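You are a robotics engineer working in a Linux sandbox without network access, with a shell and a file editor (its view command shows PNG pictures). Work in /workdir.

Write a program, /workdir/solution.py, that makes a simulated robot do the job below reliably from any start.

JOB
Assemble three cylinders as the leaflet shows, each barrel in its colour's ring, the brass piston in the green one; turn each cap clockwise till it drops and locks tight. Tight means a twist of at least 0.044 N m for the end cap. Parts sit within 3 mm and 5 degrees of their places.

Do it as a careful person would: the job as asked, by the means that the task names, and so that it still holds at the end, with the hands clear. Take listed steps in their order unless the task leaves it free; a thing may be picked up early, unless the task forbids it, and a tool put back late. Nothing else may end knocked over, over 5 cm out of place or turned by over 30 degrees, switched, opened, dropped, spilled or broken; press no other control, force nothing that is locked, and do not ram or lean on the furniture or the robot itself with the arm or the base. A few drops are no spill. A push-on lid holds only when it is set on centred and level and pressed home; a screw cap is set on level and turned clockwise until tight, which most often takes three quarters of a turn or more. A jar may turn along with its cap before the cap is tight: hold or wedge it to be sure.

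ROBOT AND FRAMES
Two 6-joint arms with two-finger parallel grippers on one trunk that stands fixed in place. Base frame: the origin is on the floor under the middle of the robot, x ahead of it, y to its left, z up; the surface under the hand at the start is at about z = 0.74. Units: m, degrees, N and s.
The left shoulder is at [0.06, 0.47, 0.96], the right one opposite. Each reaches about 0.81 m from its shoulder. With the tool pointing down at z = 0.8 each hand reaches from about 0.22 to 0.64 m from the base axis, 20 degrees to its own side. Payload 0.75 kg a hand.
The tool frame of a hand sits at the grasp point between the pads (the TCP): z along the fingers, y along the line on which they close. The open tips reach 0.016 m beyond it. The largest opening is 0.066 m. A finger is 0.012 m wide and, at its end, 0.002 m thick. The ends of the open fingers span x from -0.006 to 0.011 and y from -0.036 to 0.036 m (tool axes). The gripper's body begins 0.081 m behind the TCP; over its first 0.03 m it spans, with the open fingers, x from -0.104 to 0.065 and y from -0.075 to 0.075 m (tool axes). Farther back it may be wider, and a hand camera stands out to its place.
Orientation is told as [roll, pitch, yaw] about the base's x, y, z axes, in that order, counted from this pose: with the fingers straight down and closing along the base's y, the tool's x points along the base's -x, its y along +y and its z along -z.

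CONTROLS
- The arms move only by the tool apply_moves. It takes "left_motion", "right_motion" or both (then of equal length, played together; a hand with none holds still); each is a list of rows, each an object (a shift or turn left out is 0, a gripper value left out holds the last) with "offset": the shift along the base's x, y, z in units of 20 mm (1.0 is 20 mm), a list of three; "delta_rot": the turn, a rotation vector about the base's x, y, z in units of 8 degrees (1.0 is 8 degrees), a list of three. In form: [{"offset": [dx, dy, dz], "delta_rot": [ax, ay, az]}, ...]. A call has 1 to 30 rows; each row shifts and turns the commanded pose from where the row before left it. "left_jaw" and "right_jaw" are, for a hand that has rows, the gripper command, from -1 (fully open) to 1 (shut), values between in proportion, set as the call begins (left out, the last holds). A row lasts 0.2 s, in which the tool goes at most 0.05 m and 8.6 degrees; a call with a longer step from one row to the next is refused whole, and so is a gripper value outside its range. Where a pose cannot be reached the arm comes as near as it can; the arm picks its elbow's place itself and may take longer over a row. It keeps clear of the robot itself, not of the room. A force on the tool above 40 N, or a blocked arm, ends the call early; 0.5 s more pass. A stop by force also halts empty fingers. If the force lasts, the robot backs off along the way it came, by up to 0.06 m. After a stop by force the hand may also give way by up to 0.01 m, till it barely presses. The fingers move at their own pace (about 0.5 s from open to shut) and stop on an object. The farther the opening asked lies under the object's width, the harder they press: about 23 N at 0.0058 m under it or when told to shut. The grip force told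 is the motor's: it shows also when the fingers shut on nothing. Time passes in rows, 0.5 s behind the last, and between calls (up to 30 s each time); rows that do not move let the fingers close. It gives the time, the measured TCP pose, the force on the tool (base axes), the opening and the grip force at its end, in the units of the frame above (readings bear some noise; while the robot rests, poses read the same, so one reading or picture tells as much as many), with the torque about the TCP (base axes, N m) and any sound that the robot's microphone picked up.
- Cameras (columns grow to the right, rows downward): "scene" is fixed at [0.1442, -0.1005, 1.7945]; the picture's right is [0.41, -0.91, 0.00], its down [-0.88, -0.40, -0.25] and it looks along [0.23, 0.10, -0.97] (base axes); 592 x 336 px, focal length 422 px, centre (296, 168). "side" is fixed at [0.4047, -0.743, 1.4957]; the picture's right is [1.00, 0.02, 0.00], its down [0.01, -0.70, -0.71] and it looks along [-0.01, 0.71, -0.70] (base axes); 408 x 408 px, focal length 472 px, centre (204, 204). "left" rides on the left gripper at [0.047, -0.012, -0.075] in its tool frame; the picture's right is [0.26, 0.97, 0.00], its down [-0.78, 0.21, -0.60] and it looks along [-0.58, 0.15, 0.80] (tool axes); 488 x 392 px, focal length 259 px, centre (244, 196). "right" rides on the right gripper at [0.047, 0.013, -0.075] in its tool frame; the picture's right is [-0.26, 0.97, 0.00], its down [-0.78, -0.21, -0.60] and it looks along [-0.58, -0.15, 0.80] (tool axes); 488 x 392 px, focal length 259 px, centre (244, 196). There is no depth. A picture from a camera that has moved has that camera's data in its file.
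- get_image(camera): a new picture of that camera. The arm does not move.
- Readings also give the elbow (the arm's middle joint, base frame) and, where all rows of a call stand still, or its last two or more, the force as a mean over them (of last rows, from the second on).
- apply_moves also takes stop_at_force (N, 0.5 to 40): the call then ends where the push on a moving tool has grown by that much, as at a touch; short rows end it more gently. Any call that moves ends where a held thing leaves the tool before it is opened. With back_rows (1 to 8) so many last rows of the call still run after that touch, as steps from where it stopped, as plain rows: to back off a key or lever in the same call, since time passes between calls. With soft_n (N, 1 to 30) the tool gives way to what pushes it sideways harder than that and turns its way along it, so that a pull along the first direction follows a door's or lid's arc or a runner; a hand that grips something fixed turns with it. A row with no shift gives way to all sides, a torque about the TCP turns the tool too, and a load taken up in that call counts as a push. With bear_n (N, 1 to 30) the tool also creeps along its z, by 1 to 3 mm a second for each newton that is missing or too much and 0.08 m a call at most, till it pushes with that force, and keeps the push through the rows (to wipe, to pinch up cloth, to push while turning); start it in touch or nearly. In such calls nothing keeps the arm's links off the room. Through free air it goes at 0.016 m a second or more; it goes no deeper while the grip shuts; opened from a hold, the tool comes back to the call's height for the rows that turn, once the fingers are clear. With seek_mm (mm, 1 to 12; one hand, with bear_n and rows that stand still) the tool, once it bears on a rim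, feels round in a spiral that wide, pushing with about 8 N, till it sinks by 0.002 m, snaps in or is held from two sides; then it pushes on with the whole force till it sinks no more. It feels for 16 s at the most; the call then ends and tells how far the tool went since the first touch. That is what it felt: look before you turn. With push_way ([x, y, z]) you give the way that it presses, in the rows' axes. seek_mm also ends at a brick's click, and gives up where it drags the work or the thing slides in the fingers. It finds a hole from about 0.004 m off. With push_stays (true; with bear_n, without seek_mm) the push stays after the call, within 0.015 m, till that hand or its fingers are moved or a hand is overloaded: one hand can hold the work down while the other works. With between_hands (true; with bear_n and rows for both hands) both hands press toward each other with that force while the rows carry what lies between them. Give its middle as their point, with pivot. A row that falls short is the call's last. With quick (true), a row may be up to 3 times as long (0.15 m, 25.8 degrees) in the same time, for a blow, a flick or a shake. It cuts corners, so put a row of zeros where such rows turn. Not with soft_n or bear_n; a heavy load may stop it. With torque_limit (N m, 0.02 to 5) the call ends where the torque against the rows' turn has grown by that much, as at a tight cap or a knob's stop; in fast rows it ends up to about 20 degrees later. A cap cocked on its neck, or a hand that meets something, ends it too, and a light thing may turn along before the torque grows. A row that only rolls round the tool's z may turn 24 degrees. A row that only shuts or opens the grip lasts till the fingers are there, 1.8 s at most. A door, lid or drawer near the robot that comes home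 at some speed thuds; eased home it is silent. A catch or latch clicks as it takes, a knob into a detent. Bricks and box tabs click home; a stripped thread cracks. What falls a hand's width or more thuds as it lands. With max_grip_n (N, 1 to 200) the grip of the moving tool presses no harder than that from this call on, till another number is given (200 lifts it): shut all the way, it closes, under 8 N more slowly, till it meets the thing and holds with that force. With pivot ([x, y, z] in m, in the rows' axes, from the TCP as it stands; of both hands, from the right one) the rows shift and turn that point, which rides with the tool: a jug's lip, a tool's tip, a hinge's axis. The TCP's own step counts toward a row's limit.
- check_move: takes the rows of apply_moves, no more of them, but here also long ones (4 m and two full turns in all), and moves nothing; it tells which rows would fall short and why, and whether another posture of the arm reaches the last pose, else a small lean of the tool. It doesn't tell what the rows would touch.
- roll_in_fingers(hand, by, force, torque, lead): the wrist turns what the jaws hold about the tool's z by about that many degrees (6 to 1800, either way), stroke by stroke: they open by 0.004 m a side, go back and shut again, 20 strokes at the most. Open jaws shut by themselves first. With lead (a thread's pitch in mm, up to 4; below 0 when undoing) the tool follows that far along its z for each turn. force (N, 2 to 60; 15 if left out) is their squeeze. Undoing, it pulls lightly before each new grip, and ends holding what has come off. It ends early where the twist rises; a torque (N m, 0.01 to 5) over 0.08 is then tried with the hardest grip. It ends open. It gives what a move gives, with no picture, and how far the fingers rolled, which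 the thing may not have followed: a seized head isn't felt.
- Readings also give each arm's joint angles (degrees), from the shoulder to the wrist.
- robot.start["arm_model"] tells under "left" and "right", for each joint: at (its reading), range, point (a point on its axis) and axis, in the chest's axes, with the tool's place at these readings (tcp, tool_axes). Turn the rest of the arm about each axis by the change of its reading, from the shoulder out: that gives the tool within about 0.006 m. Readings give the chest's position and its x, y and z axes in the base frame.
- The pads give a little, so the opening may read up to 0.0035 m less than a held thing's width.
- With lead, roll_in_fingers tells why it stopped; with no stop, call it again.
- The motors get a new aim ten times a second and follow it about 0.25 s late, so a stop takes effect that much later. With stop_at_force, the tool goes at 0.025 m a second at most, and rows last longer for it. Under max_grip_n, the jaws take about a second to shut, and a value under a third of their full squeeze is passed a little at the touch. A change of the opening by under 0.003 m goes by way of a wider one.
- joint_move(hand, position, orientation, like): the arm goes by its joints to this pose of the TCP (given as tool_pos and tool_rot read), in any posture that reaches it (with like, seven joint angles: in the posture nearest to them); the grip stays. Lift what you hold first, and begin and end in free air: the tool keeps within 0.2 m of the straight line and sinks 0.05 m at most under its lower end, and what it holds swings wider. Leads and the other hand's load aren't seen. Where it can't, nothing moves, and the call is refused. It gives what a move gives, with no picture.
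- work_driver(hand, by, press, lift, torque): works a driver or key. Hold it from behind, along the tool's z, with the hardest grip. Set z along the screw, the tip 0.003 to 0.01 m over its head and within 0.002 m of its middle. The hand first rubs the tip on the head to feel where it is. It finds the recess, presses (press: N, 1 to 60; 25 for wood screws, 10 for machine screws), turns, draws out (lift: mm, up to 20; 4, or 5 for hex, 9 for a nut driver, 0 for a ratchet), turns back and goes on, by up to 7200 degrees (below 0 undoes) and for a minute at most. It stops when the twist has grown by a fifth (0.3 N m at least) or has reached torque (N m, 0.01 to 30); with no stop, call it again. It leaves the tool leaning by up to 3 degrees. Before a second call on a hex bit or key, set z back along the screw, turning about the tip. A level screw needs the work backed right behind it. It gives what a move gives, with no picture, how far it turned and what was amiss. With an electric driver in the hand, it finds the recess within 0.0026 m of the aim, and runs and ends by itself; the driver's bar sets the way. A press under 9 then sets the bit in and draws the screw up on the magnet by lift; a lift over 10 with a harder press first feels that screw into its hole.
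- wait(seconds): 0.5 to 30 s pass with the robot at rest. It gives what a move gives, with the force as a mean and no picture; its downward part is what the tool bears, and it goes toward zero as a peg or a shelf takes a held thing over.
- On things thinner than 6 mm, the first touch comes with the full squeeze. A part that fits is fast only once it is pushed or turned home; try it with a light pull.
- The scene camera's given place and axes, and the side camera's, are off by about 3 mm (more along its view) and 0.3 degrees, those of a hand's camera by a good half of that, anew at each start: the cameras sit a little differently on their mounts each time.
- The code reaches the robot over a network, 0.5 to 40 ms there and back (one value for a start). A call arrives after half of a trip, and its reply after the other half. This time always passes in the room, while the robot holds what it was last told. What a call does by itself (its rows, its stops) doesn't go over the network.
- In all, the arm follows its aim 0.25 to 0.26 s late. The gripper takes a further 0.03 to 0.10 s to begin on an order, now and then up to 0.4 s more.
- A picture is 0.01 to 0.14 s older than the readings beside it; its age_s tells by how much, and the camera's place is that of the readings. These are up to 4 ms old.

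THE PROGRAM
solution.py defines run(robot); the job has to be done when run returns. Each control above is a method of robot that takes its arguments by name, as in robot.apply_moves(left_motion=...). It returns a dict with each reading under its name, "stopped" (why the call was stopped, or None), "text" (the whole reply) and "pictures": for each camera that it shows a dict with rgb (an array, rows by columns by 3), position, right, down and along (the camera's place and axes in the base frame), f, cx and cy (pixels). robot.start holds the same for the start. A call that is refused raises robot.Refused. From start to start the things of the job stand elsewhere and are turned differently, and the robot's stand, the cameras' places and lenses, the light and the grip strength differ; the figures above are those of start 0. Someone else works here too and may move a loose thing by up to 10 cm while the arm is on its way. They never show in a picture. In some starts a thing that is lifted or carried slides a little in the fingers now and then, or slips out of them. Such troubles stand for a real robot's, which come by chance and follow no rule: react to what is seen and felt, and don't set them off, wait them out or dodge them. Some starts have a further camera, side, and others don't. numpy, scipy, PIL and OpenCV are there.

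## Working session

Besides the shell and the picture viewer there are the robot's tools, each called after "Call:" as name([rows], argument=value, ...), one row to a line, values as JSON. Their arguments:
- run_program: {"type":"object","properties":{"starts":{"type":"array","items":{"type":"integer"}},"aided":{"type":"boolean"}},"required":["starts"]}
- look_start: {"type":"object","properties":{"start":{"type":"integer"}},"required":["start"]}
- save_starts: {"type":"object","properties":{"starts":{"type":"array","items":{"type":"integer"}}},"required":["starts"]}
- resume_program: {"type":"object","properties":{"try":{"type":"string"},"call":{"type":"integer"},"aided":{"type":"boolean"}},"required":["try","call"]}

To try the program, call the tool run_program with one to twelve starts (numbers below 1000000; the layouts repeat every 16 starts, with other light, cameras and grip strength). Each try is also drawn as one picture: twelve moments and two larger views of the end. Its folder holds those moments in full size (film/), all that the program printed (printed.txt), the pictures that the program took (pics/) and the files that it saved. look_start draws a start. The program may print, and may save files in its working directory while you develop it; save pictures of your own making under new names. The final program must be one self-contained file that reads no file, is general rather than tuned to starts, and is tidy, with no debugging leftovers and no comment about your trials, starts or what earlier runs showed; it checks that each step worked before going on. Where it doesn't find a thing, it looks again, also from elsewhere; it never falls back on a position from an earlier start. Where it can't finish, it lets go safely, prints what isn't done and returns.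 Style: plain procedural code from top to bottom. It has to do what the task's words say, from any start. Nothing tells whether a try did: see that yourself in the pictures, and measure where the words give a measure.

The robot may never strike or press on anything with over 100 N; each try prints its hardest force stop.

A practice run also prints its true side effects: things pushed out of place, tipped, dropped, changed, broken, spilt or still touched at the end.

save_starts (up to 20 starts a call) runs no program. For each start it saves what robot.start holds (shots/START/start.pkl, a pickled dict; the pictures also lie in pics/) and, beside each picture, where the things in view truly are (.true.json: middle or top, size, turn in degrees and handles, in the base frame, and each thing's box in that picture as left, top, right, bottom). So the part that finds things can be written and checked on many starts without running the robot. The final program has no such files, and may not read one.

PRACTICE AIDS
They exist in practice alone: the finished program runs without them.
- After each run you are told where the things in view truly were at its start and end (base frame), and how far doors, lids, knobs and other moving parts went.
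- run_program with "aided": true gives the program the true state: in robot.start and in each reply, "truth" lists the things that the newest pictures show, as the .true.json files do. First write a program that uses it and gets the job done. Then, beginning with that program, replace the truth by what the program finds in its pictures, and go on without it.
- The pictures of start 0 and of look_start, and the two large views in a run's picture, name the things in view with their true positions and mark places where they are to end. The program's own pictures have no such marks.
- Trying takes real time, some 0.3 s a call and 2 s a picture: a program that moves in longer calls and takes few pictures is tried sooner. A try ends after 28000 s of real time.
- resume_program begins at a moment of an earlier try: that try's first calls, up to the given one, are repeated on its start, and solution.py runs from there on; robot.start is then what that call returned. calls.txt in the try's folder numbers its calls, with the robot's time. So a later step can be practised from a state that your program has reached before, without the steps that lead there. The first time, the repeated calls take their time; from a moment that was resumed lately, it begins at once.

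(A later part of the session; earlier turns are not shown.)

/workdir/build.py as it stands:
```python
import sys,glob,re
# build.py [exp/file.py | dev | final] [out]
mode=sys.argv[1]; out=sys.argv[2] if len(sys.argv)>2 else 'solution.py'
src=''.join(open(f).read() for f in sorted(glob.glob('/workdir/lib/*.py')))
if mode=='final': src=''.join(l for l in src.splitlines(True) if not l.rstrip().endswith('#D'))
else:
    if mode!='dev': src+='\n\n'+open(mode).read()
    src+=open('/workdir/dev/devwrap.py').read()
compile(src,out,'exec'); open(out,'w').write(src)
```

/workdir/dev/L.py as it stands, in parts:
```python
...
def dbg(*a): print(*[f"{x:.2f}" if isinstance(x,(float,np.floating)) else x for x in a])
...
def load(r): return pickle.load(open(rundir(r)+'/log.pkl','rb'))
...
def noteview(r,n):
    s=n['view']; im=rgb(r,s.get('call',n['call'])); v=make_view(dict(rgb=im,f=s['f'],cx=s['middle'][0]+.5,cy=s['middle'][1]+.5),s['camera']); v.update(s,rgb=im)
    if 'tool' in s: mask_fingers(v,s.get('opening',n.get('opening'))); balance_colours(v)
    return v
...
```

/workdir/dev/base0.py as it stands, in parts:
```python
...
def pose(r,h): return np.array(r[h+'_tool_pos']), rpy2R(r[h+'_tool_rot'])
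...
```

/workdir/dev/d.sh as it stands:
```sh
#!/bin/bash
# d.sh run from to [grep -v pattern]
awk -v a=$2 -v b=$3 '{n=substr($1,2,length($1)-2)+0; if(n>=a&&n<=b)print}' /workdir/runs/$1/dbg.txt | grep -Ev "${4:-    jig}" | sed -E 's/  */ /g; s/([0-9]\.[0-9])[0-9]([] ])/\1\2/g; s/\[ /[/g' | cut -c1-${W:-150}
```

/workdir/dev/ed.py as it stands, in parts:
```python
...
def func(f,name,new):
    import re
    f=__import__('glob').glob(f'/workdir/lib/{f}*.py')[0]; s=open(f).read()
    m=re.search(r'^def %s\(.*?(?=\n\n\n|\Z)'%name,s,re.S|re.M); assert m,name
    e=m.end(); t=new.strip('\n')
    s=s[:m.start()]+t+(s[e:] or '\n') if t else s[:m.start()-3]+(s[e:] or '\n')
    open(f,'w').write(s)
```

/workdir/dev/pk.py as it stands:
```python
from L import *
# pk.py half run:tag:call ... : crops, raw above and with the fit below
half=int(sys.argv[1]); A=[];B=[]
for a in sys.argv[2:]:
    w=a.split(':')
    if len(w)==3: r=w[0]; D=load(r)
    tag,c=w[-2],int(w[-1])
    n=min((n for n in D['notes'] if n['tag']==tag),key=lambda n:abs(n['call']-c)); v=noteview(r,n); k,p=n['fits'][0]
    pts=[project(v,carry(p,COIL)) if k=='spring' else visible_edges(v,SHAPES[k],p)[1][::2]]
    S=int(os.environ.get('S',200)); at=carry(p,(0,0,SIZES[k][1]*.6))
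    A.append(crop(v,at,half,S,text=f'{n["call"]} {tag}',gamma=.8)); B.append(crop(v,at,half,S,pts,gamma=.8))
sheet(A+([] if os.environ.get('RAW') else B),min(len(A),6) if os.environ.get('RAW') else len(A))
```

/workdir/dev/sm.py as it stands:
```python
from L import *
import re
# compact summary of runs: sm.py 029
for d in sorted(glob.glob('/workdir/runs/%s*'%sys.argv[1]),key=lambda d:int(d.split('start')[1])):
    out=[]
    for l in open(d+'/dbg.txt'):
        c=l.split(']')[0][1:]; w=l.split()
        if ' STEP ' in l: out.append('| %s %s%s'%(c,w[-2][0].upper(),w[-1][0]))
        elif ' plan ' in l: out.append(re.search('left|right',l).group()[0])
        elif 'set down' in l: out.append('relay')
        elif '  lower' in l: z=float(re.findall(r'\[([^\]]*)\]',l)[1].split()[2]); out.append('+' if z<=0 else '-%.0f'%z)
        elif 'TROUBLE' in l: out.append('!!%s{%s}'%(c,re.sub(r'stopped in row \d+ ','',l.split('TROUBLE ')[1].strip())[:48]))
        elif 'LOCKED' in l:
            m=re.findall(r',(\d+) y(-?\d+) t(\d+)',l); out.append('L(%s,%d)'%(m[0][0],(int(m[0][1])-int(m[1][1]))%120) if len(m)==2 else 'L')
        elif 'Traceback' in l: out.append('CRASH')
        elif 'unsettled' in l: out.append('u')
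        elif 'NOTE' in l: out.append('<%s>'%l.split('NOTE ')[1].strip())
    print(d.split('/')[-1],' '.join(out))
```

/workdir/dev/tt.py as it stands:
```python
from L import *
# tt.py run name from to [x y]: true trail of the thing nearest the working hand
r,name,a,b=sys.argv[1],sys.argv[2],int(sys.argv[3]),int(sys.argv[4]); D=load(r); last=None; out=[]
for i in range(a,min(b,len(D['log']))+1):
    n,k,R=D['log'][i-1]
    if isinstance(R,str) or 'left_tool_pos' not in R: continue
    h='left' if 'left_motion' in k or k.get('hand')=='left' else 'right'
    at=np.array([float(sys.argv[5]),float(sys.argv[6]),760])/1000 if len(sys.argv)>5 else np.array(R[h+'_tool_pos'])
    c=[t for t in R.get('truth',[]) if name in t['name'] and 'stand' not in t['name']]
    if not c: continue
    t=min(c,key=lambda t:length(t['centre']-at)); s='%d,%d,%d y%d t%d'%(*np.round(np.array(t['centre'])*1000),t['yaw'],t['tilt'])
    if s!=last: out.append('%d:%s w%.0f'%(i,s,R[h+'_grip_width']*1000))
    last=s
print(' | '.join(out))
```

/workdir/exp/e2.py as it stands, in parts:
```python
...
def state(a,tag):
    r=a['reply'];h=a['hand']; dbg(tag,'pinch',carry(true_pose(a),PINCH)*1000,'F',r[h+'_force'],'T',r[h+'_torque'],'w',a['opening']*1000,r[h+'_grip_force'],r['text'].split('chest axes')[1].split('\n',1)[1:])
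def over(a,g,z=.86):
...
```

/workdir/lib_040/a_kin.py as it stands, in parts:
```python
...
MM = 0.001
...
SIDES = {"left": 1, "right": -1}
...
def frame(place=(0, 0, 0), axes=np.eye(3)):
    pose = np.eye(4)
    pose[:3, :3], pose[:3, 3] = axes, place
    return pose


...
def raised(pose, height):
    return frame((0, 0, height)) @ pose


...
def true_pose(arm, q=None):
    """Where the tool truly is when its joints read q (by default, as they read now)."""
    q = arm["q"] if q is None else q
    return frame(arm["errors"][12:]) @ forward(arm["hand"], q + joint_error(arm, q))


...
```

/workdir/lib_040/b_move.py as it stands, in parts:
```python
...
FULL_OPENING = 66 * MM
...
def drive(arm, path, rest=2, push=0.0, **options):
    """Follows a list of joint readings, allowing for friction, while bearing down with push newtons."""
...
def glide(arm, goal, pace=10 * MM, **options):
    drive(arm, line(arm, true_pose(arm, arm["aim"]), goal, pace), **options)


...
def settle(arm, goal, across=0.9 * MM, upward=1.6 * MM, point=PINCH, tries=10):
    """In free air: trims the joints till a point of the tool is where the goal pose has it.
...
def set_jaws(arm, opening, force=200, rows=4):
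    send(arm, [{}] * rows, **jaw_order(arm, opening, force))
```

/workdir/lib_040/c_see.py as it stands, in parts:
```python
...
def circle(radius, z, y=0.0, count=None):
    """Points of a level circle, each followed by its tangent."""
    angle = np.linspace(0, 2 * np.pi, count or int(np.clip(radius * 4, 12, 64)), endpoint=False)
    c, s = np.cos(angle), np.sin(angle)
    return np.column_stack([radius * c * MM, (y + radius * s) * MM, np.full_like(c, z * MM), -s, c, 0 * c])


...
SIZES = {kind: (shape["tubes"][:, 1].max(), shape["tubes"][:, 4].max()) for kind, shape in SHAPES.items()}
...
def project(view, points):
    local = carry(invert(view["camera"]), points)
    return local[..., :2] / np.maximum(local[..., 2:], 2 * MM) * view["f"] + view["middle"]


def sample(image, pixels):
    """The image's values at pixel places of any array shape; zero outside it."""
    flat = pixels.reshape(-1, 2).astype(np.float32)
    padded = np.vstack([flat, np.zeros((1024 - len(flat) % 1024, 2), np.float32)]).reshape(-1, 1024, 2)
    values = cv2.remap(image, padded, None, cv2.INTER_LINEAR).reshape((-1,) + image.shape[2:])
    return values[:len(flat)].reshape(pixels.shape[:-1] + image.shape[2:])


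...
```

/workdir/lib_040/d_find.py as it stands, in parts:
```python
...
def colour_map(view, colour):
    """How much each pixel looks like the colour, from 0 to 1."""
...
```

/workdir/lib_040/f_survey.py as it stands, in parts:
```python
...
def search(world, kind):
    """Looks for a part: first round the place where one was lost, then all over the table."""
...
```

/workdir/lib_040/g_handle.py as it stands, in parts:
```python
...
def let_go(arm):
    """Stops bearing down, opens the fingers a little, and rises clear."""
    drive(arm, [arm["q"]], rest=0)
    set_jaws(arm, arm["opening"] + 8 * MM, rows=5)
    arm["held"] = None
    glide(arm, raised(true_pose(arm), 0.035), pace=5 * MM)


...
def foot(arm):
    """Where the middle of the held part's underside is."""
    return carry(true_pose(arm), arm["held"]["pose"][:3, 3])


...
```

```bash
cd /workdir; W=140 dev/d.sh 040_start48 243 330 'jig|gap'; echo; W=200 dev/d.sh 040_start50 570 605 'jig|gap'; echo; python3 dev/sm.py 040_start51 | grep -oE '\|[^|]*<n17>[^|]*'
```

```text
[243] inner brass piston True 0.3 0.0 T<piston 470,-80,767 y-125 t0>
[243] STEP red piston white
[243] plan red piston [554.2 -128.9 740. ] right tilt -20.0 yaw 230.0 cost 0.0 True
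[245] examine red piston 0.8 [-2.3 -0.8 3.0] lean 14.6 T<piston 544,-128,751 y85 t0>
[247] examine red piston 0.7 [-0.2 0.0 0. ] lean 14.8 T<piston 544,-128,751 y85 t0>
[250] at grip [0.2 0.7 0.5 -0.1 -0.2 0.4 ]
[251] closed 6.30
[253] slides [0.4 0.7 0.6 0.7]
[253] held 0.7 [-0.7 -0.0 2.6 -0. 1.8 0.0] lean 8.4 T<piston 545,-130,777 y86 t1>
[256] slides [0.6 0.6 0.6 0.5]
[256] held 0.6 [-2.1 -0.0 0. -0.0 3.3 0.0] lean 10.3 T<piston 471,-161,807 y92 t5>
[256] axis 0.8 [-0.1 1.2 0.2]
[258] slides [0.4 0.7 0.5 0.6]
[258] held 0.7 [-0.9 -0.0 2.6 -0. 1.6 0.0] lean 13.5 T<piston 473,-159,795 y92 t6>
[258] axis 0.8 [1.3 0.4 -0.5]
[283] lower 23 [5.4 3.4 7.4 ] 11 T<piston 477,-155,789 y93 t4>
[285] slides [0.7 0.7 0.6 0.7 ]
[285] held 0.7 [-5.3 -0.0 -0. 0.0 -3.8 -0.0] lean 17.1 T<piston 473,-158,795 y93 t5>
[285] axis 0.7 [-0.7 -0.6 -0.1]
[311] lower 22 [7.0 5.2 9.6] 10 T<piston 480,-152,790 y95 t5>
[313] slides [0.6 0.7 0.4 0.6]
[313] held 0.6 [-3.2 -0.0 0. -0. 0.9 0. ] lean 7.7 T<piston 474,-157,794 y97 t4>
[313] axis 0.8 [0.1 -0.4 0.5 ]

[576] NOTE n39
[582] cap 0.8 [0.6 -0.6 2.8 -2.9 -3.0 -0. ] T<cap 471,19,782 y174 t4> T<barrel 470,19,766 y130 t0>
[589] NOTE n39
[590] STOPPED stopped in row 1 (right hand): the held thing left the tool; the commanded pose is now the measured one
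[591] TROUBLE stopped in row 1 (right hand): the held thing left the tool; the commanded pose is now the measured one
[597] cap 0.8 [-0.4 -0.0 -0.0 0.2 0.0 0. ] T<cap 470,20,779 y175 t0> T<barrel 470,20,766 y131 t0>
[597] stroke left [20. 0.] 1.22

| 372 Sw r + u u u <n17> u u <n17> <n0> 
```

```bash
cd /workdir; W=140 dev/d.sh 040_start51 384 477 'jig|gap|slides'; cd dev; python3 tt.py 040_start51 spring 395 410; python3 pk.py 50 040_start48:examine:245 held:285 040_start51:inner:412 inner:435
```

```text
[386] held 0.4 [-0.8 -0.2 -0.0 1.9 -1.0 0.3] lean 2.8 T<spring 421,-163,801 y37 t4>
[386] axis 0.7 [-0.8 -0.3 -0.5]
[388] held 0.3 [-0.8 -0.2 -0.0 1.9 -1.0 0.3] lean 2.7 T<spring 421,-162,793 y37 t3>
[388] axis 0.7 [0.1 -0.1 0.3]
[401] lower 11 [-2.6 -0.7 -1.9] 1 T<spring 418,-161,778 y36 t3>
[405] unsettled [1.0 -0.1 0.5 -0.2 0.2 -0.9 ]
[410] inner spring True 0.1 0.4 T<spring 417,-161,791 y19 t8>
[423] unsettled [-2.9 0.4 -1.5 0.0 -0.0 -0.9]
[433] unsettled [-2.4 0.7 -1.8 -0.2 -0.4 -0.3]
[433] NOTE n17
[438] inner spring True 0.0 0.2 T<spring 421,-161,792 y-161 t7>
[452] unsettled [-0.9 -2.6 -2.3 0.1 0.2 -0.5]
[462] unsettled [-0.8 -2.6 -2.2 -0.0 0.0 -0.6]
[462] NOTE n17
[467] inner spring True 0.1 0.3 T<spring 420,-159,791 y-81 t5>
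[472] NOTE n0
[477] inner spring True 0.0 0.0 T<spring 419,-160,769 y-108 t0>
[477] STEP cap yellow
395:419,-161,786 y37 t3 w15 | 396:420,-160,786 y38 t2 w15 | 397:420,-160,786 y36 t2 w15 | 398:420,-160,784 y38 t2 w15 | 399:418,-161,782 y37 t3 w15 | 400:419,-161,781 y38 t3 w15 | 401:418,-161,778 y36 t3 w15 | 402:418,-161,778 y37 t3 w15 | 403:419,-160,778 y36 t3 w15 | 404:420,-160,778 y37 t3 w15 | 405:420,-161,778 y36 t2 w15 | 407:419,-161,769 y35 t0 w17 | 408:417,-162,798 y35 t4 w17 | 409:417,-161,791 y19 t8 w17
```

View /workdir/v/a.png

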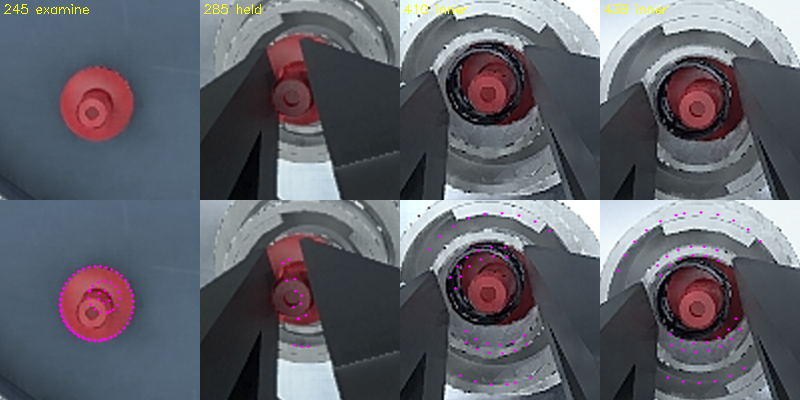

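```bash
cd /workdir; grep -H "examine" runs/03[3-7]*/dbg.txt runs/040*/dbg.txt | python3 -c "
import sys,re
for l in sys.stdin:
    m=re.search(r'runs/(\S+)/dbg.txt:\[(\d+)\]   examine ([a-z ]+) ([\d.]+) .*lean ([\d.]+) T<.* t(\d+)>',l)
    if m and (float(m.group(5))>5 or int(m.group(6))>5) and float(m.group(4))>.38: print(*m.groups(),end=' | ')
"; cd dev; cat > t59.py <<'EOF'
from L import *
E=[]
for d in sorted(sum([glob.glob('/workdir/runs/%s*'%a) for a in sys.argv[1:]],[])):
    D=load(d)
    for i,(n,k,r) in enumerate(D['log']):
        for h in SIDES:
            if n=='apply_moves' and k.get(h+'_motion')==[{}]*5 and h+'_jaw' in k: E.append(round(r[h+'_grip_width']*1000-(1-k[h+'_jaw'])*33,1))
E=np.sort(E); print(len(E),E[:12],E[-5:])
EOF
python3 t59.py 036 037 040; grep -A3 "^\[38[01]\]" ../runs/040_start51/dbg.txt | grep "at grip"
```

```text
033_start4 386 spring 0.72 0.28 16 | 033_start4 388 spring 0.70 0.40 16 | 033_start9 249 red piston 0.64 0.09 19 | 033_start9 251 red piston 0.50 0.13 19 | 033_start9 258 red piston 0.63 0.33 19 | 033_start9 260 red piston 0.47 0.35 19 | 033_start9 267 red piston 0.62 0.36 19 | 033_start9 269 red piston 0.51 0.33 19 | 034_start0 259 red piston 0.83 14.87 0 | 034_start13 162 red piston 0.78 14.01 0 | 034_start6 262 red piston 0.73 15.02 0 | 034_start6 264 red piston 0.66 15.17 0 | 035_start1 507 spring 0.57 0.13 22 | 035_start1 509 spring 0.46 0.18 22 | 035_start13 827 cap 0.49 17.50 18 | 035_start13 829 cap 0.84 17.50 18 | 035_start13 831 cap 0.82 17.59 18 | 035_start13 833 cap 0.62 17.41 18 | 035_start13 840 cap 0.41 16.39 18 | 035_start13 847 cap 0.61 17.96 18 | 035_start13 849 cap 0.83 17.79 18 | 035_start13 851 cap 0.66 17.49 18 | 035_start13 858 cap 0.44 17.74 18 | 035_start13 865 cap 0.57 18.41 18 | 035_start13 867 cap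 0.77 17.89 18 | 035_start13 869 cap 0.64 17.43 18 | 035_start13 876 cap 0.55 18.24 18 | 035_start13 878 cap 0.75 17.83 18 | 035_start13 880 cap 0.68 17.37 18 | 035_start13 887 cap 0.56 18.33 18 | 035_start13 889 cap 0.79 17.79 18 | 035_start13 891 cap 0.60 17.43 18 | 035_start13 898 cap 0.39 15.93 18 | 035_start6 250 red piston 0.78 15.05 0 | 035_start6 252 red piston 0.77 18.84 0 | 036_start1 394 spring 0.48 0.40 22 | 036_start1 396 spring 0.51 0.56 22 | 036_start1 587 cap 0.88 5.06 5 | 036_start1 589 cap 0.80 5.17 5 | 036_start13 691 cap 0.86 5.31 5 | 036_start13 693 cap 0.84 5.32 5 | 036_start13 854 cap 0.82 5.22 5 | 036_start4 354 spring 0.80 12.16 16 | 036_start4 356 spring 0.73 12.30 16 | 037_start33 370 spring 0.69 26.66 22 | 037_start33 372 spring 0.72 26.66 22 | 037_start34 158 red piston 0.78 13.26 0 | 037_start34 241 red piston 0.85 14.78 0 | 037_start34 243 red piston 0.77 15.02 0 | 037_start36 364 spring 0.67 0.00 16 | 037_start36 366 spring 0.71 0.00 16 | 037_start38 166 red piston 0.82 14.81 0 | 037_start38 168 red piston 0.77 14.93 0 | 037_start40 166 red piston 0.82 14.78 0 | 037_start41 240 red piston 0.63 0.22 19 | 037_start41 242 red piston 0.76 14.74 19 | 040_start46 244 red piston 0.78 16.13 0 | 040_start46 246 red piston 0.69 15.90 0 | 040_start48 245 red piston 0.85 14.69 0 | 040_start48 247 red piston 0.78 14.84 0 | 040_start49 191 red piston 0.79 15.08 0 | 040_start49 408 spring 0.66 24.02 22 | 040_start49 410 spring 0.69 24.24 22 | 040_start50 236 red piston 0.79 13.87 0 | 040_start50 238 red piston 0.77 14.41 0 | 040_start52 337 spring 0.79 11.92 16 | 040_start52 339 spring 0.74 12.05 16 | 478 [-8.3 -8.2 -6.2 -5.7 -5.5 -1.8 -1.4 -1.3 -0.8 -0.6 -0.6 -0.5] [0.6 0.6 0.7 0.7 0.7]
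[380]   at grip [-0.72 -0.35 -1.27  0.07 -0.16  0.57]
```

```bash
cd /workdir/dev; cat > t59.py <<'EOF'
from L import *
import re
for d in sorted(sum([glob.glob('/workdir/runs/%s*'%a) for a in sys.argv[1:]],[])):
    D=load(d)
    for i,(n,k,r) in enumerate(D['log']):
        for h in SIDES:
            if n=='apply_moves' and k.get(h+'_motion')==[{}]*5 and h+'_jaw' in k and r[h+'_grip_width']*1000-(1-k[h+'_jaw'])*33<-1:
                print(d[-12:],i+1,'want',round((1-k[h+'_jaw'])*33,1),[(D['log'][j][2].get(h+'_grip_width'),D['log'][j][2].get(h+'_grip_force')) for j in range(i-2,i+2)],r['stopped'])
    lines={int(l[1:l.index(']')]):l for l in open(d+'/dbg.txt') if '  examine ' in l}
    for n in D['notes']:
        if n['tag']=='examine':
            m=re.search(r'examine ([a-z ]+) ([\d.]+) .*lean ([\d.]+) T<.* t(\d+)>',lines[n['call']])
            if m and (float(m.group(3))>7 or int(m.group(4))>7) and float(m.group(2))>.38:
                v=noteview(d,n); k,p=n['fits'][0]; px=project(v,p[:3,3]+circle(SIZES[k][0]/MM+3,0)[:,:3])
                print('   ',m.groups(),sample(colour_map(v,'white'),px).mean().round(2),end='')
EOF
python3 t59.py 036 037 040 033_start9
```

```text
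    ('red piston', '0.64', '0.09', '19') 0.22    ('red piston', '0.50', '0.13', '19') 0.08    ('red piston', '0.63', '0.33', '19') 0.22    ('red piston', '0.47', '0.35', '19') 0.08    ('red piston', '0.62', '0.36', '19') 0.21    ('red piston', '0.51', '0.33', '19') 0.07    ('spring', '0.48', '0.40', '22') 0.17    ('spring', '0.51', '0.56', '22') 0.12    ('spring', '0.80', '12.16', '16') 0.07    ('spring', '0.73', '12.30', '16') 0.0    ('spring', '0.69', '26.66', '22') 0.27    ('spring', '0.72', '26.66', '22') 0.04    ('red piston', '0.78', '13.26', '0') 0.0    ('red piston', '0.85', '14.78', '0') 0.0    ('red piston', '0.77', '15.02', '0') 0.0    ('spring', '0.67', '0.00', '16') 0.0    ('spring', '0.71', '0.00', '16') 0.01/037_start38 567 want 22.6 [(0.0146, 7.6), (0.0146, 7.3), (0.0212, 0.1), (0.0225, 0.0)] None
    ('red piston', '0.82', '14.81', '0') 0.0    ('red piston', '0.77', '14.93', '0') 0.0    ('red piston', '0.82', '14.78', '0') 0.0    ('red piston', '0.63', '0.22', '19') 0.2    ('red piston', '0.76', '14.74', '19') 0.03/037_start43 313 want 22.9 [(0.0149, 7.2), (0.0149, 6.6), (0.0211, 0.0), (0.0228, 0.0)] None
    ('red piston', '0.78', '16.13', '0') 0.0    ('red piston', '0.69', '15.90', '0') 0.0/040_start47 385 want 22.5 [(0.0145, 6.8), (0.0145, 6.6), (0.0212, 0.1), (0.0228, 0.0)] None
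    ('red piston', '0.85', '14.69', '0') 0.0    ('red piston', '0.78', '14.84', '0') 0.0    ('red piston', '0.79', '15.08', '0') 0.0    ('spring', '0.66', '24.02', '22') 0.28    ('spring', '0.69', '24.24', '22') 0.05    ('red piston', '0.79', '13.87', '0') 0.0    ('red piston', '0.77', '14.41', '0') 0.0/040_start51 407 want 22.9 [(0.0149, 4.7), (0.0149, 4.5), (0.0167, 0.0), (0.017, 0.1)] None
/040_start51 435 want 25.4 [(0.0174, 0.1), (0.0174, 0.0), (0.0171, 0.1), (0.0171, 0.0)] None
/040_start51 464 want 25.3 [(0.0173, 0.1), (0.0173, 0.1), (0.0171, 0.0), (0.0171, 0.0)] None
    ('spring', '0.79', '11.92', '16') 0.06    ('spring', '0.74', '12.05', '16') 0.02/040_start55 308 want 22.5 [(0.0145, 5.5), (0.0145, 5.3), (0.017, 0.1), (0.0228, 0.1)] None
/040_start55 388 want 22.8 [(0.0148, 6.2), (0.0148, 7.2), (0.0171, 0.0), (0.0224, 0.1)] None
```

```bash
cd /workdir; dev/e <<'EOF'
sub('g','''                centred = frame((mouth[:3, 3] - foot(arm)) * (1, 1, 0)) @ true_pose(arm)
                settle(arm, centred, across=0.8 * MM, upward=3 * MM, tries=4)
''','''                centring = np.r_[(mouth[:3, 3] - foot(arm))[:2], max(-depth - miss[2], 0) * MM]
                settle(arm, frame(centring) @ true_pose(arm), tries=4)
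''')
sub('g','"spring": (4, 5.5)','"spring": (4, 4.3)')
func('g','let_go','''def let_go(arm):
    """Stops bearing down, opens the fingers a little, and rises clear. Fingers that meet a wall are eased off it."""
    drive(arm, [arm["q"]], rest=0)
    wide = min(arm["opening"] + 8 * MM, FULL_OPENING)
    set_jaws(arm, wide, rows=6)
    if arm["opening"] < wide - 3 * MM:
        dbg("NOTE wall")  #D
        set_jaws(arm, arm["opening"] - 1.3 * MM, rows=8)
    arm["held"] = None
    glide(arm, raised(true_pose(arm), 0.035), pace=5 * MM)
''')
sub('f','''    if score < 0.75:
        propped''','''    beside = project(view, pose[:3, 3] + circle(SIZES[kind][0] / MM + 3, 0)[:, :3])
    if score < 0.75 and (kind == "spring" or sample(colour_map(view, "white"), beside).mean() > 0.05):
        propped''')
sub('f','''    """Refits a loose part's pose to a close view; tells whether its shape is there. One side may be propped up."""''','''    """Refits a loose part's pose to a close view, and tells whether its shape is there.

    One side of the part may be propped up on the white edge of the jig or the tray.
    """''')
EOF
python3 build.py dev
```

```text
(no output)
```

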